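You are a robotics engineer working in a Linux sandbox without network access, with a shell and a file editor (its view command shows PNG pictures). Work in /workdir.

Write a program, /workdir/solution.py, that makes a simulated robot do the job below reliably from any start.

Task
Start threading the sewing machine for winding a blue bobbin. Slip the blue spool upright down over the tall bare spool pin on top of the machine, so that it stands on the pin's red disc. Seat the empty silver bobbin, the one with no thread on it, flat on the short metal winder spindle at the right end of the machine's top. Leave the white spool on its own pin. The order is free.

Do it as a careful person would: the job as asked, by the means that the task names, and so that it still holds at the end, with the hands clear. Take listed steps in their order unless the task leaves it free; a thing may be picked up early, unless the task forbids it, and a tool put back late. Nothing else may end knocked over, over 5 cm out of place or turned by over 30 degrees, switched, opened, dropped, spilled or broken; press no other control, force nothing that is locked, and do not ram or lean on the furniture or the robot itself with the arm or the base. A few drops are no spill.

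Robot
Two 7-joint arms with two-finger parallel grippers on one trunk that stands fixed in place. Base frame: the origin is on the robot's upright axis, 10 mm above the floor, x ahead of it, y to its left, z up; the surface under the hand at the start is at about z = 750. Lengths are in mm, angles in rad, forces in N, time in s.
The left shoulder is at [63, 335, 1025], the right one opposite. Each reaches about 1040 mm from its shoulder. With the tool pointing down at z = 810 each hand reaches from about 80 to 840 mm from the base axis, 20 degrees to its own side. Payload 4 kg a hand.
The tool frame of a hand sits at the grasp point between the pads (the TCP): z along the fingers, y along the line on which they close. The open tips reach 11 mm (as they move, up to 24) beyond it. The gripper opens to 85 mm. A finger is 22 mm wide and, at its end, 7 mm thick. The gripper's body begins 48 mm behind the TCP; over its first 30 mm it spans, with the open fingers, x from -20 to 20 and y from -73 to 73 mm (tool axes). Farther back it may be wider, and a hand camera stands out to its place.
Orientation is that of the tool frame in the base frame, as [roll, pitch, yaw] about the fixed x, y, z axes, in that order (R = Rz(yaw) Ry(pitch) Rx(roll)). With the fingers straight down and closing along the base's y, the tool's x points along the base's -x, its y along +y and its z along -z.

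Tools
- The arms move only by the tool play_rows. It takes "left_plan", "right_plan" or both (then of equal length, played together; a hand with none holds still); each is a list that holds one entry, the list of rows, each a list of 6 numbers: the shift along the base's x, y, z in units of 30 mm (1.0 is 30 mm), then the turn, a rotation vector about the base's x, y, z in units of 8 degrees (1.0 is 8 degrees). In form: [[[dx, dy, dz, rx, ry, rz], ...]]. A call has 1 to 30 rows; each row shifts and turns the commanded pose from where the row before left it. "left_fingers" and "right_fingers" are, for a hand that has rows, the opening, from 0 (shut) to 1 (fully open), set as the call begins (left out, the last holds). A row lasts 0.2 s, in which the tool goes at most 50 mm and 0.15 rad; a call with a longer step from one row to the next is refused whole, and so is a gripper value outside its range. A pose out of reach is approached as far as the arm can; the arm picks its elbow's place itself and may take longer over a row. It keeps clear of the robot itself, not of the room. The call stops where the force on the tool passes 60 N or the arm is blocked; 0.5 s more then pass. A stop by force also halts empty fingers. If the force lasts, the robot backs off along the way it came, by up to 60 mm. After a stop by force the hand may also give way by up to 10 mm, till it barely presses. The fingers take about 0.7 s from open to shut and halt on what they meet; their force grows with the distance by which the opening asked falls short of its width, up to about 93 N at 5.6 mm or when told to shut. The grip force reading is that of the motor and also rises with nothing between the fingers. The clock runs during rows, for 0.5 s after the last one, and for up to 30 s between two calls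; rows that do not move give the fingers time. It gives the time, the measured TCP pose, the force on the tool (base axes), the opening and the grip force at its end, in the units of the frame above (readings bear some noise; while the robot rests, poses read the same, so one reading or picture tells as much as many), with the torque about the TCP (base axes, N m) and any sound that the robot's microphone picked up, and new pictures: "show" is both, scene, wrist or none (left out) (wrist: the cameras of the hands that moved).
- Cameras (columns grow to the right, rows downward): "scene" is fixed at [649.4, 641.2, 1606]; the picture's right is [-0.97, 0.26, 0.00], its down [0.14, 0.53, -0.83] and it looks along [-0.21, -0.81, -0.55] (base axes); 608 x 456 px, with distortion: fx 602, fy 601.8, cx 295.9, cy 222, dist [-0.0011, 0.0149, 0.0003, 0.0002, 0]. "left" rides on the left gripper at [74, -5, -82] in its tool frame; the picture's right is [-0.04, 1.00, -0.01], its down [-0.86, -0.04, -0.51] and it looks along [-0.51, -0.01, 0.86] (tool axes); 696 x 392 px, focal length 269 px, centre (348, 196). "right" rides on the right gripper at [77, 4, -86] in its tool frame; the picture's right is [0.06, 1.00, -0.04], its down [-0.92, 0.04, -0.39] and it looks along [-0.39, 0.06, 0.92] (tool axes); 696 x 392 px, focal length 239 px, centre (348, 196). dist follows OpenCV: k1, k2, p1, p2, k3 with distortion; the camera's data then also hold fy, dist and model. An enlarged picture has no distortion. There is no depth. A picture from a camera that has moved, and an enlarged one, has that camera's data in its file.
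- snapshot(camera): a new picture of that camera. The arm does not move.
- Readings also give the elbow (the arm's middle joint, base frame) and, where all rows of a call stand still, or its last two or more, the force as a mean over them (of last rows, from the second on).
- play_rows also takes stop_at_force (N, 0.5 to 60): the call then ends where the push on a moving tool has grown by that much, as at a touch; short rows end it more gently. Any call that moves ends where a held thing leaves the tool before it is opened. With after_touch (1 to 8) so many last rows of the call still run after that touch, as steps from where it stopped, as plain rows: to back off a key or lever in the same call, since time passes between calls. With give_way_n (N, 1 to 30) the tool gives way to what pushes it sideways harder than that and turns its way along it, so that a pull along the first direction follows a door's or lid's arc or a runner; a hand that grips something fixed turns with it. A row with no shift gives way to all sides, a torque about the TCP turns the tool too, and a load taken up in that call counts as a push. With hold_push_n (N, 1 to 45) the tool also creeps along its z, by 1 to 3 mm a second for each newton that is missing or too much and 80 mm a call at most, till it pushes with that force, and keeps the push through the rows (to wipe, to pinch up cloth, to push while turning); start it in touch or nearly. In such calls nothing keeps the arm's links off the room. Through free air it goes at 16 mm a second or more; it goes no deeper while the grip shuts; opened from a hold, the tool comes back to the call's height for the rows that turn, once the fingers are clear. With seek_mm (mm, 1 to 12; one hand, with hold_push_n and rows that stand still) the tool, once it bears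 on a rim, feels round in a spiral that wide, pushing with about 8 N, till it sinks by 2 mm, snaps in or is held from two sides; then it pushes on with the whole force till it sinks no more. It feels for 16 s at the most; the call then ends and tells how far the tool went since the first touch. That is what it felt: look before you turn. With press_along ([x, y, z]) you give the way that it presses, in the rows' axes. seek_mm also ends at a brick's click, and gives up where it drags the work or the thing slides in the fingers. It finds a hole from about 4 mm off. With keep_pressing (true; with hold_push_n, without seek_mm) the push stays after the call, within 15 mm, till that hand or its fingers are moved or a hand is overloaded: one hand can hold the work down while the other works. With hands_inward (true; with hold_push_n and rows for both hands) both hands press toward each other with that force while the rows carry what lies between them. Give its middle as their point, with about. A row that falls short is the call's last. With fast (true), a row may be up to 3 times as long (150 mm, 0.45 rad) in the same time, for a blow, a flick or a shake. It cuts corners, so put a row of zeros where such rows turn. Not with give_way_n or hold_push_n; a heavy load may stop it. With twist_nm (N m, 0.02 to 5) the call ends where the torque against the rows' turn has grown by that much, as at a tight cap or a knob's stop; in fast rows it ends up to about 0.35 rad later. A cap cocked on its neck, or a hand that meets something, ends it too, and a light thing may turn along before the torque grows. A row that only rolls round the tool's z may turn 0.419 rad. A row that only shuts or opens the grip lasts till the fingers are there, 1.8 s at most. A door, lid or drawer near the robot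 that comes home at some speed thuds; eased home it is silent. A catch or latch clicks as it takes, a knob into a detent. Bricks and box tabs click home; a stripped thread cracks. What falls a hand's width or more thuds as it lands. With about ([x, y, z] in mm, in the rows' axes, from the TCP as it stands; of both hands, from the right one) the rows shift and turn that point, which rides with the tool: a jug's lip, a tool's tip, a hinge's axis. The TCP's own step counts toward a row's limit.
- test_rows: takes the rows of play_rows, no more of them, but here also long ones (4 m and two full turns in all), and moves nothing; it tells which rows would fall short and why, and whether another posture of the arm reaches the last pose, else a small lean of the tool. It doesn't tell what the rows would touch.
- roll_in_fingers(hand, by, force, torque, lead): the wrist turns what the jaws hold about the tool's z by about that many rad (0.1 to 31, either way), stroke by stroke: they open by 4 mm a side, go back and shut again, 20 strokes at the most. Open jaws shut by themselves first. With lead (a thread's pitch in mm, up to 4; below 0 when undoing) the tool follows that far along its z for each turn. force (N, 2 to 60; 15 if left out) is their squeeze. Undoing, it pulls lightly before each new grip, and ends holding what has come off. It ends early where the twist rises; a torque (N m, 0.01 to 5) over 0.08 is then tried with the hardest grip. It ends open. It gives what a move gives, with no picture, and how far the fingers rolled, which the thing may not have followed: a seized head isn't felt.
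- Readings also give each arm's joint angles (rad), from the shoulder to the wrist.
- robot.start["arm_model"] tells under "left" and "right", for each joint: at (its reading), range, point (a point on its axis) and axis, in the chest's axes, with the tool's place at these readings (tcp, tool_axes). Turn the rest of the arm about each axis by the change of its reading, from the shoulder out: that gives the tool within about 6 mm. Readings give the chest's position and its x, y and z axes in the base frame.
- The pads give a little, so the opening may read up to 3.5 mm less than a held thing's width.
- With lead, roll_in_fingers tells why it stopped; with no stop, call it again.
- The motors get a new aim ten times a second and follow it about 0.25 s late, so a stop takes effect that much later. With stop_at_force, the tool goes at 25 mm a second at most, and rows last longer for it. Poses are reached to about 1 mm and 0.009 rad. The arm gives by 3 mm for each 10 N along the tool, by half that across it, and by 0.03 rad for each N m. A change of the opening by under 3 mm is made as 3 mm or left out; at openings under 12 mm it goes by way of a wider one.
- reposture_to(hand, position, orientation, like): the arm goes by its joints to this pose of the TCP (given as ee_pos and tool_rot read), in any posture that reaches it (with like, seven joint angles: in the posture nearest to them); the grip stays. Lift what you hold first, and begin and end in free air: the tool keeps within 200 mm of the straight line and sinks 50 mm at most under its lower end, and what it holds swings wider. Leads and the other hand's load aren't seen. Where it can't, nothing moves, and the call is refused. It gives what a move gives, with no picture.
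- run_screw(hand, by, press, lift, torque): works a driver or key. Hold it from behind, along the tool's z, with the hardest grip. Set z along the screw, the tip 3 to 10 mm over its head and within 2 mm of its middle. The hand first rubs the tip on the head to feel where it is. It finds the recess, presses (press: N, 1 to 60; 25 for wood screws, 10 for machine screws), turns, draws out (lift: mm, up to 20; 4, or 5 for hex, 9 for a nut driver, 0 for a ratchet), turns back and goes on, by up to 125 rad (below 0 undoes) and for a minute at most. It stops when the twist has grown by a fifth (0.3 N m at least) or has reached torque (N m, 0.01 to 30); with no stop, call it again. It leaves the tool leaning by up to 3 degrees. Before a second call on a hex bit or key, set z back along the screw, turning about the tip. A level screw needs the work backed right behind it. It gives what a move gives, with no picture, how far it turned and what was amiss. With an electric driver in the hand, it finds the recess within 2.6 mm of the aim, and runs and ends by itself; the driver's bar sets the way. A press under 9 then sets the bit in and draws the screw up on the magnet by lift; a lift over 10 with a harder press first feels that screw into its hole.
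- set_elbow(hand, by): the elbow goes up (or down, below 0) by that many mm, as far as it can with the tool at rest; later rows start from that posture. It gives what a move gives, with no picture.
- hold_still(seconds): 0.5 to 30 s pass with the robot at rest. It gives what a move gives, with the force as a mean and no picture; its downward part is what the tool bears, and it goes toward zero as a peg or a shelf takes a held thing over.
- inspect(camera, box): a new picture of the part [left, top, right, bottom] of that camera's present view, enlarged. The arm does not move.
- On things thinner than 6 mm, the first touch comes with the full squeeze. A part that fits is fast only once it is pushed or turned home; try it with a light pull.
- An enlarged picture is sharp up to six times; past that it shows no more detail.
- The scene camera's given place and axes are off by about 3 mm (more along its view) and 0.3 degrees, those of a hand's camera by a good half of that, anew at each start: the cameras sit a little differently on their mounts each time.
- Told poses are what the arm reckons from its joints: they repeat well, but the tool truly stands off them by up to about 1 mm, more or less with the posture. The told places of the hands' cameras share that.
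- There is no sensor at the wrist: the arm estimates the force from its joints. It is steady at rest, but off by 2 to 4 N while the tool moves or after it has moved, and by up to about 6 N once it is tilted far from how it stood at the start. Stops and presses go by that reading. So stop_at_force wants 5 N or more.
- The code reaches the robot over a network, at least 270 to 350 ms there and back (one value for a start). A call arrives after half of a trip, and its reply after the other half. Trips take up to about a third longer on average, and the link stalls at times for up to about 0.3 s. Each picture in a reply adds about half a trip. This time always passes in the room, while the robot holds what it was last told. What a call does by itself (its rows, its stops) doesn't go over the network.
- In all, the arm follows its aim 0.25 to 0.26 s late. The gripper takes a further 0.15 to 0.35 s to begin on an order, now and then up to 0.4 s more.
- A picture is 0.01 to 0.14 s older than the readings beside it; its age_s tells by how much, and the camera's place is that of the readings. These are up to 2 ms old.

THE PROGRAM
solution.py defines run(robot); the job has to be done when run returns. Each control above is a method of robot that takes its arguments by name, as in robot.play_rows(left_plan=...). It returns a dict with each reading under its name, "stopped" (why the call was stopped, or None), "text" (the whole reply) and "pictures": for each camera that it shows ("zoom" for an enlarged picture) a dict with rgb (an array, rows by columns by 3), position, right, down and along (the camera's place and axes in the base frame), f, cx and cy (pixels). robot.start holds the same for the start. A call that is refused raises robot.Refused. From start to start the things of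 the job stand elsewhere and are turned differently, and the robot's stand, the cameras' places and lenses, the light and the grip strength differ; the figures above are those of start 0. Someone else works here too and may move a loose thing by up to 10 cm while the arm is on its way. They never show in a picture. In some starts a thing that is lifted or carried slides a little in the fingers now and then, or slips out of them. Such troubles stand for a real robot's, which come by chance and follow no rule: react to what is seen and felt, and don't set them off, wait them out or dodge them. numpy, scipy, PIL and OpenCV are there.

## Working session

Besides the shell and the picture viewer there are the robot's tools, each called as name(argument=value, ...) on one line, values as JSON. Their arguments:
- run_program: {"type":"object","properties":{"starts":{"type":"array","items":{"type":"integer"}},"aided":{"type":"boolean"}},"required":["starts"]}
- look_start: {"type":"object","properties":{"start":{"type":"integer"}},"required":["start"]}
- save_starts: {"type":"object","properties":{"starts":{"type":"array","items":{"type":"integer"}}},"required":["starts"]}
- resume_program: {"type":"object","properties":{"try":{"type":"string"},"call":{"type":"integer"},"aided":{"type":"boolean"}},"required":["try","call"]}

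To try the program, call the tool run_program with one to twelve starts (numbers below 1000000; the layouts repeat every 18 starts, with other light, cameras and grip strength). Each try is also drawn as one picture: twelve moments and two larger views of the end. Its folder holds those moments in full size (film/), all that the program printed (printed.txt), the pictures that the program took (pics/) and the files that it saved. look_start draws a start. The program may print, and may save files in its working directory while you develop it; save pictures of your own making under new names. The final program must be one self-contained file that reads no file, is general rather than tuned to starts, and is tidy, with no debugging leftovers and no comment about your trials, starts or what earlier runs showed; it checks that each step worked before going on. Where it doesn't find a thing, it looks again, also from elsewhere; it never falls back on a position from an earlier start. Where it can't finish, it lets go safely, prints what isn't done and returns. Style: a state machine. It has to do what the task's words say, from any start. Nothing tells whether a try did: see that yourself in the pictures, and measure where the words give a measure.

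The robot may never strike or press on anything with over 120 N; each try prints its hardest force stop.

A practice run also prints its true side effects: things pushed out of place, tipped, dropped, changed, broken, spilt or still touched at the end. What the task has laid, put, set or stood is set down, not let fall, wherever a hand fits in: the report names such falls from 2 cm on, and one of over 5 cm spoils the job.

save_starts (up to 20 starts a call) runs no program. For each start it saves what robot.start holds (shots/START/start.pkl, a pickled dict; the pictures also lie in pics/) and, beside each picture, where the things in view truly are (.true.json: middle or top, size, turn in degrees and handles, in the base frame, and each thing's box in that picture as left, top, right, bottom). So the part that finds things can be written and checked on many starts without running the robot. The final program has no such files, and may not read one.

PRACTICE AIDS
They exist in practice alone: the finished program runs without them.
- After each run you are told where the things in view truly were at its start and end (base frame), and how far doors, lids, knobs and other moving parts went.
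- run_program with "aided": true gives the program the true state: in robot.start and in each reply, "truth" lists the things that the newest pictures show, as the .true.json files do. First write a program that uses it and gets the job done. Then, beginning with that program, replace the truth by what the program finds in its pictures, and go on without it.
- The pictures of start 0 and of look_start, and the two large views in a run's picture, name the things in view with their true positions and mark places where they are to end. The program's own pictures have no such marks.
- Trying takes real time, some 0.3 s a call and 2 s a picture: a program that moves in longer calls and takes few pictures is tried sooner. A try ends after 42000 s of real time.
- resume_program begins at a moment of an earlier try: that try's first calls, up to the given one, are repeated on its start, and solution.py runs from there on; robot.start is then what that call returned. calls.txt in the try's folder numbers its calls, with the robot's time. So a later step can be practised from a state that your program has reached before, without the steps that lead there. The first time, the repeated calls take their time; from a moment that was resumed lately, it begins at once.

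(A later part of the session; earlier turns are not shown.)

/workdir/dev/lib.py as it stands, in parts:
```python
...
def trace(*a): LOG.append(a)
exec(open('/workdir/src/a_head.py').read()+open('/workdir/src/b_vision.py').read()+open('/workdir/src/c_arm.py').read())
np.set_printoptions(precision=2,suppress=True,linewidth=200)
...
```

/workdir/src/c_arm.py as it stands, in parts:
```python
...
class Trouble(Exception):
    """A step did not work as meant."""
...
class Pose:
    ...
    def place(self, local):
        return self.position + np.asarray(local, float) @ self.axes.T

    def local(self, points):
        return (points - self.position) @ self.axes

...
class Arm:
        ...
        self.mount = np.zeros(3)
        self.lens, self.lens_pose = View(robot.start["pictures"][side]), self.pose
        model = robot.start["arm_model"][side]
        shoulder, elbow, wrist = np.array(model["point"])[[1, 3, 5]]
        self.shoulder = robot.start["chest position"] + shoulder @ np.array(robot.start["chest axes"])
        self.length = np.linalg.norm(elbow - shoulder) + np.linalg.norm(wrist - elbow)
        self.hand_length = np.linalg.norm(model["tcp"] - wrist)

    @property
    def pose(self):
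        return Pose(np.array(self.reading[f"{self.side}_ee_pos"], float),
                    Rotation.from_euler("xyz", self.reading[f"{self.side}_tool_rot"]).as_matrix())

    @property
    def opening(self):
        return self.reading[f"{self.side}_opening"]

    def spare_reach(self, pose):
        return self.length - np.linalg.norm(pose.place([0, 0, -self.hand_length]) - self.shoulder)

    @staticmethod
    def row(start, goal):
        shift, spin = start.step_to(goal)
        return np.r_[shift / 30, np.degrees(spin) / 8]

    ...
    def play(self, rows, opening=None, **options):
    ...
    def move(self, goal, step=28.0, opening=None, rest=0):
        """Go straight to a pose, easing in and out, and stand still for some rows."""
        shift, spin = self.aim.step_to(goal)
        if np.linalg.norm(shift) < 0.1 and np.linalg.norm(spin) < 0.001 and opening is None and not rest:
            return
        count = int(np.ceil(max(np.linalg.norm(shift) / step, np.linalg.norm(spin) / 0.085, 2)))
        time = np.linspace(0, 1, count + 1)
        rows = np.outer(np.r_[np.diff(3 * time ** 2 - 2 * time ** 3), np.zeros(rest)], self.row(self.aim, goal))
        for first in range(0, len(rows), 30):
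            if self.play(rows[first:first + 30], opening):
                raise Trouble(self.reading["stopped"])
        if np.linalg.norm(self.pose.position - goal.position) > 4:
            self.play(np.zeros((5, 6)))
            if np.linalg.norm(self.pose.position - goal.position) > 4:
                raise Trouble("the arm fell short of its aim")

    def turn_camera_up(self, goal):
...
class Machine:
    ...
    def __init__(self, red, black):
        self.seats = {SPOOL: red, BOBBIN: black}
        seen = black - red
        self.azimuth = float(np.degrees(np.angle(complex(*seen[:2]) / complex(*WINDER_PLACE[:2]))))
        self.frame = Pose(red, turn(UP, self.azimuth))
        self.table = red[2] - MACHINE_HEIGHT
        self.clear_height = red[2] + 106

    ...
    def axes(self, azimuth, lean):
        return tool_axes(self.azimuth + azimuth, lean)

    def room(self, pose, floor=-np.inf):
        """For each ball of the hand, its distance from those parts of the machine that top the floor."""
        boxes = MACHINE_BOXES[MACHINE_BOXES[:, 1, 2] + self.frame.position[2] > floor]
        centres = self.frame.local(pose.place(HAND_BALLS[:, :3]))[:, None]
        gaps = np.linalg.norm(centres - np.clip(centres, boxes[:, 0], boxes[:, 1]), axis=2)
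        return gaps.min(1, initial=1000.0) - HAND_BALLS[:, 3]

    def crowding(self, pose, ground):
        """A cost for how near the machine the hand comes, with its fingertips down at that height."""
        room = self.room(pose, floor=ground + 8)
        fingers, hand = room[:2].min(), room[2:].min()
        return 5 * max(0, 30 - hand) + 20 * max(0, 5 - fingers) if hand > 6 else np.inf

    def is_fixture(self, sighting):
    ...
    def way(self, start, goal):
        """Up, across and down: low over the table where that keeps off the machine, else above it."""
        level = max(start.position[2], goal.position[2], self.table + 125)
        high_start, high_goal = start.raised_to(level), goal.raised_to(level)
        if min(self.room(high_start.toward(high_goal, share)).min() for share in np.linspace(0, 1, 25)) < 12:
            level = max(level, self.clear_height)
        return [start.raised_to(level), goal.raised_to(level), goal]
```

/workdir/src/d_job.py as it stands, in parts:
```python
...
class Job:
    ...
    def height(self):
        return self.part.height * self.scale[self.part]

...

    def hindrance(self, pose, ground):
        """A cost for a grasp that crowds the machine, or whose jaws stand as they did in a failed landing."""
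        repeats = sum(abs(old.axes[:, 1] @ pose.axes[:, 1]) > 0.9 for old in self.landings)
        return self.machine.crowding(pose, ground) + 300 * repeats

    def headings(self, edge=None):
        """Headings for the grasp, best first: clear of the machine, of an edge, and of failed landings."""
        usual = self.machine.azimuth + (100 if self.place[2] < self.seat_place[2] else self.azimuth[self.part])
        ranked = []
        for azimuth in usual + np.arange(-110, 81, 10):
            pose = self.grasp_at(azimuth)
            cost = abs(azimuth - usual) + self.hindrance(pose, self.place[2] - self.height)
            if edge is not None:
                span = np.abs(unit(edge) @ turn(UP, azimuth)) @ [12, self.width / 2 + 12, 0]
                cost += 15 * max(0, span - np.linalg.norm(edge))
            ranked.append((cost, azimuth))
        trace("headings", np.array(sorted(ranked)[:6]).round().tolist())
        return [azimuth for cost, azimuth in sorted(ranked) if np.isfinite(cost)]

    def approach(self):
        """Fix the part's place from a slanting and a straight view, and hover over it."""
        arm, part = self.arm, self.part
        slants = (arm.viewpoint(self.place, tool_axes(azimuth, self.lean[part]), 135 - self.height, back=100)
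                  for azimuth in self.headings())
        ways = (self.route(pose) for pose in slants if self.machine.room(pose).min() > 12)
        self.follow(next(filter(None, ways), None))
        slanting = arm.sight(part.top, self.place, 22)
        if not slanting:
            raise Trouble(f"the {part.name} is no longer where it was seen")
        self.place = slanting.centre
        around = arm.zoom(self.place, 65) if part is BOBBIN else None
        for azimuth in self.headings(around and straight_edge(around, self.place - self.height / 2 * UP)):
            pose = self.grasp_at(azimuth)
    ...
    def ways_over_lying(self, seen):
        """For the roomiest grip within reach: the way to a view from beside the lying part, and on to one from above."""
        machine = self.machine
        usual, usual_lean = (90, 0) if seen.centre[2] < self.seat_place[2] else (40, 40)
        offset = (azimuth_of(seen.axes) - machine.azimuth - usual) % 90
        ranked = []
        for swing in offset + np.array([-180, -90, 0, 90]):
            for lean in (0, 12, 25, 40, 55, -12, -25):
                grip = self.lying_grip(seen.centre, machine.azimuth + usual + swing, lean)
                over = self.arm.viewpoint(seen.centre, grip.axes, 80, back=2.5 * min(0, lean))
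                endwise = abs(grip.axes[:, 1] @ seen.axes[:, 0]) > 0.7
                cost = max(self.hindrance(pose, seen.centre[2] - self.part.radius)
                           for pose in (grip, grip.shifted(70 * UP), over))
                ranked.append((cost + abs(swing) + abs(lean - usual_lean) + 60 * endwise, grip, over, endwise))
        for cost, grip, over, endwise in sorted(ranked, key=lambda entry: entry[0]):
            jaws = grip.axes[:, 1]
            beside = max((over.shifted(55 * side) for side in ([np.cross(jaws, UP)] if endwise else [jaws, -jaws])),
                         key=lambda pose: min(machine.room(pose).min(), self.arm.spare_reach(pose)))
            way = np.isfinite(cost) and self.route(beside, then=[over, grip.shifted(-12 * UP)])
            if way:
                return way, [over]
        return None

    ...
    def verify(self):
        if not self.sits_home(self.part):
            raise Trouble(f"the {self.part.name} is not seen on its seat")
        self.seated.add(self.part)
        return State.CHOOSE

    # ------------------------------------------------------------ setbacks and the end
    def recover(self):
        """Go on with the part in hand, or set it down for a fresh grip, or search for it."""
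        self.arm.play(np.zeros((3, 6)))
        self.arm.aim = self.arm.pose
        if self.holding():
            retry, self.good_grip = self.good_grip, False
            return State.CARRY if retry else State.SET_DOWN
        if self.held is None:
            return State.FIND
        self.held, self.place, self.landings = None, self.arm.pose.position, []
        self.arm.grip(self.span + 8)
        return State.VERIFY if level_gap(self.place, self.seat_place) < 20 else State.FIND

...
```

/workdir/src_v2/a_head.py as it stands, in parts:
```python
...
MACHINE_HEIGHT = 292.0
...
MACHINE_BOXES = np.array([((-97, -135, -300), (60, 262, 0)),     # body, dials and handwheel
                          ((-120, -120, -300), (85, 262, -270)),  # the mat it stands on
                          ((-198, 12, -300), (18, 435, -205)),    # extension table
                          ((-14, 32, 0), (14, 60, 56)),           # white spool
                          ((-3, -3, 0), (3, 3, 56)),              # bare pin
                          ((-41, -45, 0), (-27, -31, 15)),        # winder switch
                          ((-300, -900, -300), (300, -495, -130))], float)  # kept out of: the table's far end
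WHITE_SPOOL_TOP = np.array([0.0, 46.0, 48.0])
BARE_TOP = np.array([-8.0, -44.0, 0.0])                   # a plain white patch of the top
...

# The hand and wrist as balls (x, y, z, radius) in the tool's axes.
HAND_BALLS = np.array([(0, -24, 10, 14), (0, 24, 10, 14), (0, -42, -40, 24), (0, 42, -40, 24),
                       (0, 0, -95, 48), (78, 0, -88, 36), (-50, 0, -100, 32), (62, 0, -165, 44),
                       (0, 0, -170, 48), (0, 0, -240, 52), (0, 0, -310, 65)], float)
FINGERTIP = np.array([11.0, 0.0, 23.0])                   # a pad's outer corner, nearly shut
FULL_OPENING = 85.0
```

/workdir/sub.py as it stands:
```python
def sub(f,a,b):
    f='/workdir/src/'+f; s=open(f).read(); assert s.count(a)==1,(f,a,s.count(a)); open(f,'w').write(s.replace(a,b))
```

```bash
cd /workdir && python3 - <<'E'
from sub import sub
sub('a_head.py','''                          ((-41, -45, 0), (-27, -31, 15)),        # winder switch
''','''                          ((-41, -45, 0), (-27, -31, 15)),        # winder switch
                          ((-38, -70, 0), (-30, -62, 16)),        # winder spindle
''')
sub('a_head.py','''# The hand and wrist as balls (x, y, z, radius) in the tool's axes.
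HAND_BALLS = np.array([(0, -24, 10, 14), (0, 24, 10, 14), (0, -42, -40, 24), (0, 42, -40, 24),
                       (0, 0, -95, 48), (78, 0, -88, 36), (-50, 0, -100, 32), (62, 0, -165, 44),
                       (0, 0, -170, 48), (0, 0, -240, 52), (0, 0, -310, 65)], float)
''','''# The wrist, the hand and its two pads as balls (x, y, z, radius) in the tool's axes; the pads' y is a sign.
HAND_BALLS = np.array([(0, -42, -40, 24), (0, 42, -40, 24), (0, 0, -95, 48), (78, 0, -88, 36), (-50, 0, -100, 32),
                       (62, 0, -165, 44), (0, 0, -170, 48), (0, 0, -240, 52), (0, 0, -310, 65)], float)
PAD_BALLS = np.array([(x, y, z, 4.5) for x in (-7, 7) for y in (-1, 1) for z in (-18, 0, 18)])
''')
sub('c_arm.py','''    def room(self, pose, floor=-np.inf):
        """For each ball of the hand, its distance from those parts of the machine that top the floor."""
        boxes = MACHINE_BOXES[MACHINE_BOXES[:, 1, 2] + self.frame.position[2] > floor]
        centres = self.frame.local(pose.place(HAND_BALLS[:, :3]))[:, None]
        gaps = np.linalg.norm(centres - np.clip(centres, boxes[:, 0], boxes[:, 1]), axis=2)
        return gaps.min(1, initial=1000.0) - HAND_BALLS[:, 3]

    def crowding(self, pose, ground):
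        """A cost for how near the machine the hand comes, with its fingertips down at that height."""
        room = self.room(pose, floor=ground + 8)
        fingers, hand = room[:2].min(), room[2:].min()
        return 5 * max(0, 30 - hand) + 20 * max(0, 5 - fingers) if hand > 6 else np.inf
''','''    def add(self, part):
        """Count a seated part among the things to keep off."""
        half = np.array([part.radius, part.radius, part.height])
        seat = self.frame.local(self.seats[part])
        self.boxes = np.r_[self.boxes, [(seat - half, seat + half)]]

    def gap(self, pose, balls, floor=-np.inf):
        """The least distance of these balls of the hand from those parts of the machine that top the floor."""
        boxes = self.boxes[self.boxes[:, 1, 2] + self.frame.position[2] > floor]
        centres = self.frame.local(pose.place(balls[:, :3]))[:, None]
        gaps = np.linalg.norm(centres - np.clip(centres, boxes[:, 0], boxes[:, 1]), axis=2)
        return (gaps - balls[:, 3:]).min(initial=np.inf)

    def room(self, pose):
        return self.gap(pose, np.r_[HAND_BALLS, PAD_BALLS * [1, 24, 1, 2]])

    def crowding(self, pose, ground, opening):
        """A cost for how near the machine the hand comes, with its fingertips down at that height."""
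        pads = PAD_BALLS * [1, opening / 2 + 4, 1, 1]
        hand, fingers = self.gap(pose, HAND_BALLS, ground + 8), self.gap(pose, pads, ground + 8)
        if hand < 6 or self.gap(pose, pads, ground + 28) < 0:
            return np.inf
        return 5 * max(0, 30 - hand) + 30 * max(0, 6 - fingers)
''')
sub('c_arm.py','''        self.table = red[2] - MACHINE_HEIGHT
''','''        self.boxes = MACHINE_BOXES
        self.table = red[2] - MACHINE_HEIGHT
''')
sub('c_arm.py','share)).min() for share','share)) for share')
sub('d_job.py','self.machine.room(pose).min() > 12','self.machine.room(pose) > 12')
sub('d_job.py','min(machine.room(pose).min(), self','min(machine.room(pose), self')
sub('d_job.py','def hindrance(self, pose, ground):','def hindrance(self, pose, ground, span):')
sub('d_job.py','self.machine.crowding(pose, ground) + 300','self.machine.crowding(pose, ground, span + 11) + 300')
sub('d_job.py','self.hindrance(pose, self.place[2] - self.height)','self.hindrance(pose, self.place[2] - self.height, self.width)')
sub('d_job.py','''                cost = max(self.hindrance(pose, seen.centre[2] - self.part.radius)
''','''                cost = max(self.hindrance(pose, seen.centre[2] - self.width / 2, self.height if endwise else self.width)
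''')
sub('c_arm.py','''        if np.linalg.norm(self.pose.position - goal.position) > 4:
            self.play(np.zeros((5, 6)))
            if np.linalg.norm(self.pose.position - goal.position) > 4:
                raise Trouble("the arm fell short of its aim")
''','''        if self.lag > 4:
            self.play(np.zeros((5, 6)))
        if self.lag > 4:
            self.give_in()
            raise Trouble("the arm fell short of its aim")

    def give_in(self):
        """Take the aim back to where the arm has got, so that it strains against nothing."""
        if self.lag < 60:
            self.play([self.row(self.aim, self.pose) / 8] * 8)
        self.aim = self.pose
''')
sub('c_arm.py','''    def spare_reach(self, pose):''','''    @property
    def lag(self):
        return np.linalg.norm(self.pose.position - self.aim.position)

    def spare_reach(self, pose):''')
sub('d_job.py','''        self.arm.play(np.zeros((3, 6)))
        self.arm.aim = self.arm.pose
''','''        self.arm.play(np.zeros((3, 6)))
''')
E
grep -n "room(" src/*.py; cat runs/0*/log.txt | grep -oE "\[['\"][a-z].*" | sed -E 's/[0-9.-]+/N/g' | cut -c1-260 | sort | uniq -c | sort -rn | head -20
```

```text
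src/c_arm.py:223:    def room(self, pose):
src/c_arm.py:244:        if min(self.room(high_start.toward(high_goal, share)) for share in np.linspace(0, 1, 25)) < 12:
src/d_job.py:297:        ways = (self.route(pose) for pose in slants if self.machine.room(pose) > 12)
src/d_job.py:394:                         key=lambda pose: min(machine.room(pose), self.arm.spare_reach(pose)))
    240 ["stopped in row N (right hand): the force on the tool changed by as much as was asked; the commanded pose now lies on the row's line, as far along as the tool got"]
     46 ["left joints allow a turn about the tool's z of: [N, N]"]
     32 ['heard: thud']
      9 ['stopped in row N (right hand): the held thing left the tool; the commanded pose is now the measured one']
      7 ['the right tool went since the first touch: [N, N, N]', 'stopped in row N (right hand): it sank and bears again, or is held from two sides; the commanded pose is now the measured one']
      4 ['right hand out of reach, approached as far as the arm can: row N (row N: joint N at its end (N is at the shoulder); short by N mm and N rad)']
      4 ['heard: thud, thud']
      1 ['the right forearm leant on something, up to N N', 'stops so far: N', 'stopped in row N (right hand): the arm was blocked; the commanded pose is now the measured one']
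      1 ['heard: thud, thud', 'stopped in row N (right hand): the held thing left the tool; the commanded pose is now the measured one']
```

```bash
cd /workdir && python3 - <<'E'
from sub import sub
sub('c_arm.py','''            self.give_in()
            raise Trouble("the arm fell short of its aim")

    def give_in(self):
        """Take the aim back to where the arm has got, so that it strains against nothing."""
        if self.lag < 60:
            self.play([self.row(self.aim, self.pose) / 8] * 8)
        self.aim = self.pose
''','''            self.play([self.row(self.aim, self.pose) / 10] * 10)    # so as not to strain against anything
            raise Trouble("the arm fell short of its aim")
''')
sub('d_job.py','''        self.seated.add(self.part)
''','''        self.seated.add(self.part)
        self.machine.add(self.part)
''')
E
grep -l "out of reach, approached" runs/0*/log.txt; grep -l "forearm leant" runs/0*/log.txt; ./build.sh dev
```

```text
runs/009_start1/log.txt
runs/009_start3/log.txt
runs/009_start4/log.txt
1238 solution.py
```

run_program(starts=[19,24,25,26,27,28,29,30])

```text
start 19: the program ran to its end; ended at 205 s after 132 calls; force stops 0; side effects: none; picture: runs/020_start19/film.png
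truly, at the start (base frame, mm): thread spool middle [455.0, 48.0, 781.0], turned -86.0 degrees; right spool pin top [702.0, 150.0, 1049.0], turned -86.0 degrees; empty bobbin middle [384.0, 18.0, 763.0], turned 9.0 degrees; bobbin winder top [673.0, 82.0, 1051.0], turned -86.0 degrees; thread tension dial middle [627.0, 279.0, 1020.0], turned to -0.0 degrees (shut -90.0, open 90.0); bobbin winder spindle middle [673.0, 82.0, 1053.0], turned to 0.0 degrees (shut 0.0, open 360.0); spool thread middle [655.0, 195.0, 1034.0]; bobbin winder switch middle [671.0, 110.0, 1056.0], slid to 0.0 (shut 0.0, open 10.0); speed slider middle [633.0, 217.0, 992.0], slid to 20.0 (shut 0.0, open 40.0); take-up lever middle [646.0, 335.0, 1043.0], slid to 0.0 (shut -1.0, open 51.0); thread spool middle [699.0, 196.0, 1073.0], turned -86.0 degrees; handwheel middle [691.0, 32.0, 992.0], turned to 0.0 degrees (shut 0.0, open 360.0); stitch pattern dial middle [615.0, 97.0, 942.0], turned to -60.0 degrees (shut -60.0, open 60.0)
truly, at the end (base frame, mm): thread spool middle [702.0, 151.0, 1073.0], turned -145.0 degrees; right spool pin top [702.0, 150.0, 1049.0], turned -86.0 degrees; empty bobbin middle [673.0, 83.0, 1057.0], turned -33.0 degrees; bobbin winder top [673.0, 82.0, 1051.0], turned -86.0 degrees; bobbin winder spindle middle [673.0, 82.0, 1053.0], turned to 2.2 degrees (shut 0.0, open 360.0); bobbin winder switch middle [671.0, 110.0, 1056.0], slid to 0.0 (shut 0.0, open 10.0); handwheel middle [691.0, 32.0, 992.0], turned to 0.0 degrees (shut 0.0, open 360.0); stitch pattern dial middle [615.0, 97.0, 942.0], turned to -60.0 degrees (shut -60.0, open 60.0); spool thread middle [655.0, 195.0, 1034.0]; stitch length dial middle [615.0, 97.0, 878.0], turned to -50.0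 degrees (shut -100.0, open 100.0); thread spool middle [699.0, 196.0, 1073.0], turned -86.0 degrees; speed slider middle [633.0, 217.0, 992.0], slid to 20.0 (shut 0.0, open 40.0); sewing machine power switch middle [659.0, 38.0, 842.0], slid to 10.0 (shut 0.0, open 10.0); thread tension dial middle [627.0, 279.0, 1020.0], turned to -0.0 degrees (shut -90.0, open 90.0); take-up lever middle [646.0, 335.0, 1043.0], slid to 0.0 (shut -1.0, open 51.0); sewing machine middle [678.0, 224.0, 930.0], turned -86.0 degrees
truly, parts that move: thread tension dial turns from -90 (shut) to 90 (open) degrees: -0 at the start, -0 to -0 on the way, -0 at the end; bobbin winder spindle turns from 0 (shut) to 360 (open) degrees: 0 at the start, 0 to 2.3 on the way, 2.2 at the end; bobbin winder switch slides from 0 (shut) to 10 (open) mm: 0 at the start, 0 to 0 on the way, 0 at the end; speed slider slides from 0 (shut) to 40 (open) mm: 20 at the start, 20 to 20 on the way, 20 at the end; take-up lever slides from -1 (shut) to 51 (open) mm: 0 at the start, 0 to 0 on the way, 0 at the end; handwheel turns from 0 (shut) to 360 (open) degrees: 0 at the start, 0 to 0 on the way, 0 at the end; stitch pattern dial turns from -60 (shut) to 60 (open) degrees: -60 at the start, -60 to -60 on the way, -60 at the end; start-stop button slides from 0 (shut) to 2 (open) mm: -0 at the start, -0 to -0 on the way, -0 at the end
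The blue spool is seated.
The empty bobbin is seated.

start 24: the program ran to its end; ended at 209 s after 130 calls; force stops 0; side effects: none; picture: runs/020_start24/film.png
truly, at the start (base frame, mm): thread spool middle [412.0, -78.0, 789.0], turned -91.0 degrees; right spool pin top [667.0, 4.0, 1056.0], turned -91.0 degrees; empty bobbin middle [305.0, -97.0, 771.0], turned -157.0 degrees; bobbin winder top [632.0, -62.0, 1059.0], turned -91.0 degrees; thread tension dial middle [602.0, 138.0, 1028.0], turned to -0.0 degrees (shut -90.0, open 90.0); take-up lever middle [626.0, 192.0, 1050.0], slid to 0.0 (shut -1.0, open 51.0); spool thread middle [647.0, 151.0, 1041.0]; speed slider middle [603.0, 75.0, 1000.0], slid to 20.0 (shut 0.0, open 40.0); thread spool middle [667.0, 50.0, 1080.0], turned -91.0 degrees; bobbin winder switch middle [633.0, -34.0, 1063.0], slid to 0.0 (shut 0.0, open 10.0); bobbin winder spindle middle [632.0, -62.0, 1060.0], turned to 0.0 degrees (shut 0.0, open 360.0); handwheel middle [646.0, -113.0, 1000.0], turned to 0.0 degrees (shut 0.0, open 360.0); stitch pattern dial middle [575.0, -42.0, 950.0], turned to -60.0 degrees (shut -60.0, open 60.0)
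truly, at the end (base frame, mm): thread spool middle [666.0, 3.0, 1080.0], turned -144.0 degrees; right spool pin top [667.0, 4.0, 1056.0], turned -91.0 degrees; empty bobbin middle [632.0, -62.0, 1065.0], turned -173.0 degrees; bobbin winder top [632.0, -62.0, 1059.0], turned -91.0 degrees; bobbin winder spindle middle [632.0, -62.0, 1060.0], turned to -0.5 degrees (shut 0.0, open 360.0); bobbin winder switch middle [633.0, -34.0, 1063.0], slid to 0.0 (shut 0.0, open 10.0); handwheel middle [646.0, -113.0, 1000.0], turned to 0.0 degrees (shut 0.0, open 360.0); stitch pattern dial middle [575.0, -42.0, 950.0], turned to -60.0 degrees (shut -60.0, open 60.0); stitch length dial middle [575.0, -42.0, 886.0], turned to -50.0 degrees (shut -100.0, open 100.0); thread spool middle [667.0, 50.0, 1080.0], turned -91.0 degrees; speed slider middle [603.0, 75.0, 1000.0], slid to 20.0 (shut 0.0, open 40.0); sewing machine power switch middle [615.0, -105.0, 850.0], slid to 10.0 (shut 0.0, open 10.0); thread tension dial middle [602.0, 138.0, 1028.0], turned to -0.0 degrees (shut -90.0, open 90.0); sewing machine middle [649.0, 79.0, 938.0], turned -91.0 degrees; spool thread middle [647.0, 151.0, 1041.0]; take-up lever middle [626.0, 192.0, 1050.0], slid to 0.0 (shut -1.0, open 51.0)
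truly, parts that move: thread tension dial turns from -90 (shut) to 90 (open) degrees: -0 at the start, -0 to -0 on the way, -0 at the end; take-up lever slides from -1 (shut) to 51 (open) mm: 0 at the start, 0 to 0 on the way, 0 at the end; speed slider slides from 0 (shut) to 40 (open) mm: 20 at the start, 20 to 20 on the way, 20 at the end; bobbin winder switch slides from 0 (shut) to 10 (open) mm: 0 at the start, 0 to 0 on the way, 0 at the end; bobbin winder spindle turns from 0 (shut) to 360 (open) degrees: 0 at the start, -0.5 to 0 on the way, -0.5 at the end; handwheel turns from 0 (shut) to 360 (open) degrees: 0 at the start, 0 to 0 on the way, 0 at the end; stitch pattern dial turns from -60 (shut) to 60 (open) degrees: -60 at the start, -60 to -60 on the way, -60 at the end; stitch length dial turns from -100 (shut) to 100 (open) degrees: -50 at the start, -50 to -50 on the way, -50 at the end
The blue spool is seated.
The empty bobbin is seated.

start 25: the program ran to its end; ended at 211 s after 126 calls; force stops 0; side effects: none; picture: runs/020_start25/film.png
truly, at the start (base frame, mm): thread spool middle [452.0, -31.0, 782.0], turned -96.0 degrees; right spool pin top [714.0, 25.0, 1050.0], turned -96.0 degrees; empty bobbin middle [353.0, -32.0, 764.0], turned 46.0 degrees; bobbin winder top [673.0, -37.0, 1052.0], turned -96.0 degrees; thread tension dial middle [663.0, 165.0, 1021.0], turned to -0.0 degrees (shut -90.0, open 90.0); bobbin winder switch middle [676.0, -9.0, 1056.0], slid to 0.0 (shut 0.0, open 10.0); speed slider middle [658.0, 103.0, 993.0], slid to 20.0 (shut 0.0, open 40.0); bobbin winder spindle middle [673.0, -37.0, 1053.0], turned to 0.0 degrees (shut 0.0, open 360.0); thread spool middle [719.0,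 71.0, 1074.0], turned -96.0 degrees; take-up lever middle [692.0, 216.0, 1043.0], slid to 0.0 (shut -1.0, open 51.0); spool thread middle [701.0, 179.0, 1035.0]; stitch pattern dial middle [618.0, -12.0, 943.0], turned to -60.0 degrees (shut -60.0, open 60.0)
truly, at the end (base frame, mm): thread spool middle [713.0, 25.0, 1074.0], turned -140.0 degrees; right spool pin top [714.0, 25.0, 1050.0], turned -96.0 degrees; empty bobbin middle [673.0, -37.0, 1058.0], turned 20.0 degrees; bobbin winder top [673.0, -37.0, 1052.0], turned -96.0 degrees; bobbin winder spindle middle [673.0, -37.0, 1053.0], turned to -0.0 degrees (shut 0.0, open 360.0); bobbin winder switch middle [676.0, -9.0, 1056.0], slid to 0.0 (shut 0.0, open 10.0); handwheel middle [682.0, -89.0, 993.0], turned to 0.0 degrees (shut 0.0, open 360.0); stitch pattern dial middle [618.0, -12.0, 943.0], turned to -60.0 degrees (shut -60.0, open 60.0); thread spool middle [719.0, 71.0, 1074.0], turned -96.0 degrees; stitch length dial middle [618.0, -12.0, 879.0], turned to -50.0 degrees (shut -100.0, open 100.0); speed slider middle [658.0, 103.0, 993.0], slid to 20.0 (shut 0.0, open 40.0); sewing machine power switch middle [652.0, -78.0, 843.0], slid to 10.0 (shut 0.0, open 10.0); thread tension dial middle [663.0, 165.0, 1021.0], turned to -0.0 degrees (shut -90.0, open 90.0); sewing machine middle [703.0, 101.0, 931.0], turned -96.0 degrees; spool thread middle [701.0, 179.0, 1035.0]; take-up lever middle [692.0, 216.0, 1043.0], slid to 0.0 (shut -1.0, open 51.0)
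truly, parts that move: thread tension dial turns from -90 (shut) to 90 (open) degrees: -0 at the start, -0 to -0 on the way, -0 at the end; bobbin winder switch slides from 0 (shut) to 10 (open) mm: 0 at the start, 0 to 0 on the way, 0 at the end; speed slider slides from 0 (shut) to 40 (open) mm: 20 at the start, 20 to 20 on the way, 20 at the end; bobbin winder spindle turns from 0 (shut) to 360 (open) degrees: 0 at the start, -0.5 to 0 on the way, -0 at the end; take-up lever slides from -1 (shut) to 51 (open) mm: 0 at the start, 0 to 0 on the way, 0 at the end; stitch pattern dial turns from -60 (shut) to 60 (open) degrees: -60 at the start, -60 to -60 on the way, -60 at the end; handwheel turns from 0 (shut) to 360 (open) degrees: 0 at the start, 0 to 0 on the way, 0 at the end; stitch length dial turns from -100 (shut) to 100 (open) degrees: -50 at the start, -50 to -50 on the way, -50 at the end
The blue spool is seated.
The empty bobbin is seated.

start 26: the program ran to its end; ended at 229 s after 147 calls; force stops 0; side effects: none; picture: runs/020_start26/film.png
truly, at the start (base frame, mm): thread spool middle [404.0, 11.0, 790.0], turned -89.0 degrees; right spool pin top [656.0, 99.0, 1058.0], turned -89.0 degrees; empty bobbin middle [331.0, -41.0, 772.0], turned -60.0 degrees; bobbin winder top [624.0, 33.0, 1060.0], turned -89.0 degrees; thread tension dial middle [588.0, 232.0, 1029.0], turned to -0.0 degrees (shut -90.0, open 90.0); bobbin winder switch middle [623.0, 61.0, 1064.0], slid to 0.0 (shut 0.0, open 10.0); thread spool middle [656.0, 145.0, 1082.0], turned -89.0 degrees; speed slider middle [591.0, 169.0, 1001.0], slid to 20.0 (shut 0.0, open 40.0); bobbin winder spindle middle [624.0, 33.0, 1061.0], turned to 0.0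 degrees (shut 0.0, open 360.0); take-up lever middle [610.0, 286.0, 1051.0], slid to 0.0 (shut -1.0, open 51.0); spool thread middle [640.0, 236.0, 1056.0]; stitch pattern dial middle [566.0, 51.0, 951.0], turned to -60.0 degrees (shut -60.0, open 60.0); handwheel middle [639.0, -18.0, 1001.0], turned to 0.0 degrees (shut 0.0, open 360.0)
truly, at the end (base frame, mm): thread spool middle [656.0, 100.0, 1082.0], turned -135.0 degrees; right spool pin top [656.0, 99.0, 1058.0], turned -89.0 degrees; empty bobbin middle [623.0, 32.0, 1066.0], turned -81.0 degrees; bobbin winder top [624.0, 33.0, 1060.0], turned -89.0 degrees; bobbin winder spindle middle [624.0, 33.0, 1061.0], turned to 1.5 degrees (shut 0.0, open 360.0); bobbin winder switch middle [623.0, 61.0, 1064.0], slid to 0.0 (shut 0.0, open 10.0); handwheel middle [639.0, -18.0, 1001.0], turned to 0.0 degrees (shut 0.0, open 360.0); stitch pattern dial middle [566.0, 51.0, 951.0], turned to -60.0 degrees (shut -60.0, open 60.0); thread spool middle [656.0, 145.0, 1082.0], turned -89.0 degrees; stitch length dial middle [566.0, 51.0, 887.0], turned to -50.0 degrees (shut -100.0, open 100.0); speed slider middle [591.0, 169.0, 1001.0], slid to 20.0 (shut 0.0, open 40.0); take-up lever middle [610.0, 286.0, 1051.0], slid to 0.0 (shut -1.0, open 51.0); sewing machine power switch middle [607.0, -11.0, 851.0], slid to 10.0 (shut 0.0, open 10.0); thread tension dial middle [588.0, 232.0, 1029.0], turned to -0.0 degrees (shut -90.0, open 90.0); spool thread middle [640.0, 236.0, 1056.0]; sewing machine middle [636.0, 174.0, 939.0], turned -89.0 degrees
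truly, parts that move: thread tension dial turns from -90 (shut) to 90 (open) degrees: -0 at the start, -0 to -0 on the way, -0 at the end; bobbin winder switch slides from 0 (shut) to 10 (open) mm: 0 at the start, 0 to 0 on the way, 0 at the end; speed slider slides from 0 (shut) to 40 (open) mm: 20 at the start, 20 to 20 on the way, 20 at the end; bobbin winder spindle turns from 0 (shut) to 360 (open) degrees: 0 at the start, -0.1 to 1.6 on the way, 1.5 at the end; take-up lever slides from -1 (shut) to 51 (open) mm: 0 at the start, 0 to 0 on the way, 0 at the end; stitch pattern dial turns from -60 (shut) to 60 (open) degrees: -60 at the start, -60 to -60 on the way, -60 at the end; handwheel turns from 0 (shut) to 360 (open) degrees: 0 at the start, 0 to 0 on the way, 0 at the end; stitch length dial turns from -100 (shut) to 100 (open) degrees: -50 at the start, -50 to -50 on the way, -50 at the end
approach: the blue spool is no longer where it was seen
The blue spool is seated.
The empty bobbin is seated.

start 27: the program ran to its end; ended at 222 s after 136 calls; force stops 0; side effects: none; picture: runs/020_start27/film.png
truly, at the start (base frame, mm): thread spool middle [426.0, -8.0, 779.0], turned -92.0 degrees; right spool pin top [682.0, 67.0, 1047.0], turned -92.0 degrees; empty bobbin middle [390.0, -197.0, 761.0], turned -80.0 degrees; bobbin winder top [646.0, 2.0, 1049.0], turned -92.0 degrees; thread tension dial middle [622.0, 203.0, 1018.0], turned to -0.0 degrees (shut -90.0, open 90.0); bobbin winder switch middle [647.0, 30.0, 1053.0], slid to 0.0 (shut 0.0, open 10.0); speed slider middle [621.0, 140.0, 990.0], slid to 20.0 (shut 0.0, open 40.0); take-up lever middle [647.0, 256.0, 1040.0], slid to 0.0 (shut -1.0, open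 51.0); thread spool middle [684.0, 113.0, 1071.0], turned -92.0 degrees; bobbin winder spindle middle [646.0, 2.0, 1050.0], turned to 0.0 degrees (shut 0.0, open 360.0); stitch pattern dial middle [590.0, 23.0, 940.0], turned to -60.0 degrees (shut -60.0, open 60.0); start-stop button middle [628.0, 227.0, 938.0], slid to -0.0 (shut 0.0, open 2.0); handwheel middle [658.0, -49.0, 990.0], turned to 0.0 degrees (shut 0.0, open 360.0)
truly, at the end (base frame, mm): thread spool middle [683.0, 67.0, 1071.0], turned -144.0 degrees; right spool pin top [682.0, 67.0, 1047.0], turned -92.0 degrees; empty bobbin middle [646.0, 2.0, 1055.0], turned -88.0 degrees; bobbin winder top [646.0, 2.0, 1049.0], turned -92.0 degrees; bobbin winder spindle middle [646.0, 2.0, 1050.0], turned to 5.7 degrees (shut 0.0, open 360.0); bobbin winder switch middle [647.0, 30.0, 1053.0], slid to 0.0 (shut 0.0, open 10.0); handwheel middle [658.0, -49.0, 990.0], turned to 0.0 degrees (shut 0.0, open 360.0); stitch pattern dial middle [590.0, 23.0, 940.0], turned to -60.0 degrees (shut -60.0, open 60.0); thread spool middle [684.0, 113.0, 1071.0], turned -92.0 degrees; stitch length dial middle [590.0, 23.0, 876.0], turned to -50.0 degrees (shut -100.0, open 100.0); speed slider middle [621.0, 140.0, 990.0], slid to 20.0 (shut 0.0, open 40.0); sewing machine power switch middle [628.0, -41.0, 840.0], slid to 10.0 (shut 0.0, open 10.0); thread tension dial middle [622.0, 203.0, 1018.0], turned to -0.0 degrees (shut -90.0, open 90.0); sewing machine middle [666.0, 142.0, 928.0], turned -92.0 degrees; take-up lever middle [647.0, 256.0, 1040.0], slid to 0.0 (shut -1.0, open 51.0)
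truly, parts that move: thread tension dial turns from -90 (shut) to 90 (open) degrees: -0 at the start, -0 to -0 on the way, -0 at the end; bobbin winder switch slides from 0 (shut) to 10 (open) mm: 0 at the start, 0 to 0 on the way, 0 at the end; speed slider slides from 0 (shut) to 40 (open) mm: 20 at the start, 20 to 20 on the way, 20 at the end; take-up lever slides from -1 (shut) to 51 (open) mm: 0 at the start, 0 to 0 on the way, 0 at the end; bobbin winder spindle turns from 0 (shut) to 360 (open) degrees: 0 at the start, 0 to 5.8 on the way, 5.7 at the end; stitch pattern dial turns from -60 (shut) to 60 (open) degrees: -60 at the start, -60 to -60 on the way, -60 at the end; start-stop button slides from 0 (shut) to 2 (open) mm: -0 at the start, -0 to -0 on the way, -0 at the end; handwheel turns from 0 (shut) to 360 (open) degrees: 0 at the start, 0 to 0 on the way, 0 at the end
The blue spool is seated.
The empty bobbin is seated.

start 28: the program ran to its end; ended at 228 s after 147 calls; force stops 0; side effects: none; picture: runs/020_start28/film.png
truly, at the start (base frame, mm): thread spool middle [436.0, -12.0, 793.0], turned -86.0 degrees; right spool pin top [684.0, 88.0, 1061.0], turned -86.0 degrees; empty bobbin middle [337.0, -46.0, 775.0], turned -164.0 degrees; bobbin winder top [655.0, 20.0, 1063.0], turned -86.0 degrees; thread tension dial middle [610.0, 217.0, 1032.0], turned to -0.0 degrees (shut -90.0, open 90.0); take-up lever middle [630.0, 272.0, 1055.0], slid to 0.0 (shut -1.0, open 51.0); speed slider middle [616.0, 154.0, 1004.0], slid to 20.0 (shut 0.0, open 40.0); bobbin winder spindle middle [655.0, 20.0, 1064.0], turned to 0.0 degrees (shut 0.0, open 360.0); thread spool middle [681.0, 134.0, 1085.0], turned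 -86.0 degrees; bobbin winder switch middle [653.0, 48.0, 1067.0], slid to 0.0 (shut 0.0, open 10.0); spool thread middle [670.0, 226.0, 1048.0]; handwheel middle [672.0, -30.0, 1004.0], turned to 0.0 degrees (shut 0.0, open 360.0); stitch pattern dial middle [596.0, 35.0, 954.0], turned to -60.0 degrees (shut -60.0, open 60.0)
truly, at the end (base frame, mm): thread spool middle [684.0, 87.0, 1085.0], turned -125.0 degrees; right spool pin top [684.0, 88.0, 1061.0], turned -86.0 degrees; empty bobbin middle [655.0, 20.0, 1069.0], turned 170.0 degrees; bobbin winder top [655.0, 20.0, 1063.0], turned -86.0 degrees; bobbin winder spindle middle [655.0, 20.0, 1064.0], turned to 0.1 degrees (shut 0.0, open 360.0); bobbin winder switch middle [653.0, 48.0, 1067.0], slid to 0.0 (shut 0.0, open 10.0); handwheel middle [672.0, -30.0, 1004.0], turned to 0.0 degrees (shut 0.0, open 360.0); stitch pattern dial middle [596.0, 35.0, 954.0], turned to -60.0 degrees (shut -60.0, open 60.0); stitch length dial middle [596.0, 35.0, 890.0], turned to -50.0 degrees (shut -100.0, open 100.0); thread spool middle [681.0, 134.0, 1085.0], turned -86.0 degrees; speed slider middle [616.0, 154.0, 1004.0], slid to 20.0 (shut 0.0, open 40.0); sewing machine power switch middle [640.0, -24.0, 854.0], slid to 10.0 (shut 0.0, open 10.0); thread tension dial middle [610.0, 217.0, 1032.0], turned to -0.0 degrees (shut -90.0, open 90.0); take-up lever middle [630.0, 272.0, 1055.0], slid to 0.0 (shut -1.0, open 51.0); sewing machine middle [661.0, 161.0, 942.0], turned -86.0 degrees; spool thread middle [670.0, 226.0, 1048.0]
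truly, parts that move: thread tension dial turns from -90 (shut) to 90 (open) degrees: -0 at the start, -0 to -0 on the way, -0 at the end; take-up lever slides from -1 (shut) to 51 (open) mm: 0 at the start, 0 to 0 on the way, 0 at the end; speed slider slides from 0 (shut) to 40 (open) mm: 20 at the start, 20 to 20 on the way, 20 at the end; bobbin winder spindle turns from 0 (shut) to 360 (open) degrees: 0 at the start, 0 to 0.1 on the way, 0.1 at the end; bobbin winder switch slides from 0 (shut) to 10 (open) mm: 0 at the start, 0 to 0 on the way, 0 at the end; handwheel turns from 0 (shut) to 360 (open) degrees: 0 at the start, 0 to 0 on the way, 0 at the end; stitch pattern dial turns from -60 (shut) to 60 (open) degrees: -60 at the start, -60 to -60 on the way, -60 at the end; stitch length dial turns from -100 (shut) to 100 (open) degrees: -50 at the start, -50 to -50 on the way, -50 at the end
approach: the blue spool is no longer where it was seen
The blue spool is seated.
The empty bobbin is seated.

start 29: the program ran to its end; ended at 353 s after 221 calls; force stops 0; side effects: none; picture: runs/020_start29/film.png
truly, at the start (base frame, mm): thread spool middle [450.0, -13.0, 782.0], turned -90.0 degrees; right spool pin top [704.0, 73.0, 1049.0], turned -90.0 degrees; empty bobbin middle [474.0, -85.0, 763.0], turned 44.0 degrees; bobbin winder top [670.0, 7.0, 1052.0], turned -90.0 degrees; thread tension dial middle [637.0, 206.0, 1021.0], turned to -0.0 degrees (shut -90.0, open 90.0); take-up lever middle [660.0, 260.0, 1043.0], slid to 0.0 (shut -1.0, open 51.0); speed slider middle [639.0, 143.0, 993.0], slid to 20.0 (shut 0.0, open 40.0); bobbin winder switch middle [670.0, 35.0, 1056.0], slid to 0.0 (shut 0.0, open 10.0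); thread spool middle [704.0, 119.0, 1073.0], turned -90.0 degrees; bobbin winder spindle middle [670.0, 7.0, 1053.0], turned to 0.0 degrees (shut 0.0, open 360.0); spool thread middle [704.0, 222.0, 1048.0]; stitch pattern dial middle [613.0, 25.0, 943.0], turned to -60.0 degrees (shut -60.0, open 60.0); handwheel middle [684.0, -44.0, 993.0], turned to 0.0 degrees (shut 0.0, open 360.0)
truly, at the end (base frame, mm): thread spool middle [703.0, 72.0, 1073.0], turned -79.0 degrees; right spool pin top [704.0, 73.0, 1049.0], turned -90.0 degrees; empty bobbin middle [670.0, 6.0, 1057.0], turned 19.0 degrees; bobbin winder top [670.0, 7.0, 1052.0], turned -90.0 degrees; bobbin winder spindle middle [670.0, 7.0, 1053.0], turned to -0.4 degrees (shut 0.0, open 360.0); bobbin winder switch middle [670.0, 35.0, 1056.0], slid to 0.0 (shut 0.0, open 10.0); handwheel middle [684.0, -44.0, 993.0], turned to 0.0 degrees (shut 0.0, open 360.0); stitch pattern dial middle [613.0, 25.0, 943.0], turned to -60.0 degrees (shut -60.0, open 60.0); thread spool middle [704.0, 119.0, 1073.0], turned -90.0 degrees; stitch length dial middle [613.0, 25.0, 879.0], turned to -50.0 degrees (shut -100.0, open 100.0); speed slider middle [639.0, 143.0, 993.0], slid to 20.0 (shut 0.0, open 40.0); sewing machine power switch middle [653.0, -36.0, 843.0], slid to 10.0 (shut 0.0, open 10.0); thread tension dial middle [637.0, 206.0, 1021.0], turned to -0.0 degrees (shut -90.0, open 90.0); sewing machine middle [684.0, 147.0, 931.0], turned -90.0 degrees; take-up lever middle [660.0, 260.0, 1043.0], slid to 0.0 (shut -1.0, open 51.0); spool thread middle [704.0, 222.0, 1048.0]
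truly, parts that move: thread tension dial turns from -90 (shut) to 90 (open) degrees: -0 at the start, -0 to -0 on the way, -0 at the end; take-up lever slides from -1 (shut) to 51 (open) mm: 0 at the start, 0 to 0 on the way, 0 at the end; speed slider slides from 0 (shut) to 40 (open) mm: 20 at the start, 20 to 20 on the way, 20 at the end; bobbin winder switch slides from 0 (shut) to 10 (open) mm: 0 at the start, 0 to 0 on the way, 0 at the end; bobbin winder spindle turns from 0 (shut) to 360 (open) degrees: 0 at the start, -0.6 to 0 on the way, -0.4 at the end; stitch pattern dial turns from -60 (shut) to 60 (open) degrees: -60 at the start, -60 to -60 on the way, -60 at the end; handwheel turns from 0 (shut) to 360 (open) degrees: 0 at the start, 0 to 0 on the way, 0 at the end; stitch length dial turns from -100 (shut) to 100 (open) degrees: -50 at the start, -50 to -50 on the way, -50 at the end
approach: the blue spool is no longer where it was seen
align: stopped in row 4 (right hand): the held thing left the tool; the commanded pose is now the measured one
The blue spool is seated.
The empty bobbin is seated.

start 30: the program ran to its end; ended at 220 s after 135 calls; force stops 0; side effects: none; picture: runs/020_start30/film.png
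truly, at the start (base frame, mm): thread spool middle [458.0, -32.0, 793.0], turned -89.0 degrees; right spool pin top [710.0, 58.0, 1060.0], turned -89.0 degrees; empty bobbin middle [352.0, -174.0, 774.0], turned 99.0 degrees; bobbin winder top [677.0, -9.0, 1063.0], turned -89.0 degrees; thread tension dial middle [641.0, 190.0, 1032.0], turned to -0.0 degrees (shut -90.0, open 90.0); take-up lever middle [663.0, 245.0, 1054.0], slid to 0.0 (shut -1.0, open 51.0); speed slider middle [644.0, 127.0, 1004.0], slid to 20.0 (shut 0.0, open 40.0); bobbin winder switch middle [677.0, 19.0, 1067.0], slid to 0.0 (shut 0.0, open 10.0); thread spool middle [709.0, 104.0, 1084.0], turned -89.0 degrees; bobbin winder spindle middle [677.0, -9.0, 1064.0], turned to 0.0 degrees (shut 0.0, open 360.0); stitch pattern dial middle [620.0, 9.0, 954.0], turned to -60.0 degrees (shut -60.0, open 60.0)
truly, at the end (base frame, mm): thread spool middle [711.0, 58.0, 1084.0], turned -131.0 degrees; right spool pin top [710.0, 58.0, 1060.0], turned -89.0 degrees; empty bobbin middle [678.0, -9.0, 1068.0], turned 73.0 degrees; bobbin winder top [677.0, -9.0, 1063.0], turned -89.0 degrees; bobbin winder spindle middle [677.0, -9.0, 1064.0], turned to -3.4 degrees (shut 0.0, open 360.0); bobbin winder switch middle [677.0, 19.0, 1067.0], slid to 0.0 (shut 0.0, open 10.0); handwheel middle [692.0, -59.0, 1004.0], turned to 0.0 degrees (shut 0.0, open 360.0); stitch pattern dial middle [620.0, 9.0, 954.0], turned to -60.0 degrees (shut -60.0, open 60.0); thread spool middle [709.0, 104.0, 1084.0], turned -89.0 degrees; stitch length dial middle [620.0, 9.0, 890.0], turned to -50.0 degrees (shut -100.0, open 100.0); speed slider middle [644.0, 127.0, 1004.0], slid to 20.0 (shut 0.0, open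 40.0); sewing machine power switch middle [661.0, -52.0, 854.0], slid to 10.0 (shut 0.0, open 10.0); thread tension dial middle [641.0, 190.0, 1032.0], turned to -0.0 degrees (shut -90.0, open 90.0); spool thread middle [658.0, 186.0, 1031.0]; sewing machine middle [689.0, 132.0, 942.0], turned -89.0 degrees; take-up lever middle [663.0, 245.0, 1054.0], slid to 0.0 (shut -1.0, open 51.0)
truly, parts that move: thread tension dial turns from -90 (shut) to 90 (open) degrees: -0 at the start, -0 to -0 on the way, -0 at the end; take-up lever slides from -1 (shut) to 51 (open) mm: 0 at the start, 0 to 0 on the way, 0 at the end; speed slider slides from 0 (shut) to 40 (open) mm: 20 at the start, 20 to 20 on the way, 20 at the end; bobbin winder switch slides from 0 (shut) to 10 (open) mm: 0 at the start, 0 to 0 on the way, 0 at the end; bobbin winder spindle turns from 0 (shut) to 360 (open) degrees: 0 at the start, -3.4 to 0 on the way, -3.4 at the end; stitch pattern dial turns from -60 (shut) to 60 (open) degrees: -60 at the start, -60 to -60 on the way, -60 at the end; handwheel turns from 0 (shut) to 360 (open) degrees: 0 at the start, 0 to 0 on the way, 0 at the end; stitch length dial turns from -100 (shut) to 100 (open) degrees: -50 at the start, -50 to -50 on the way, -50 at the end
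The blue spool is seated.
The empty bobbin is seated.
```

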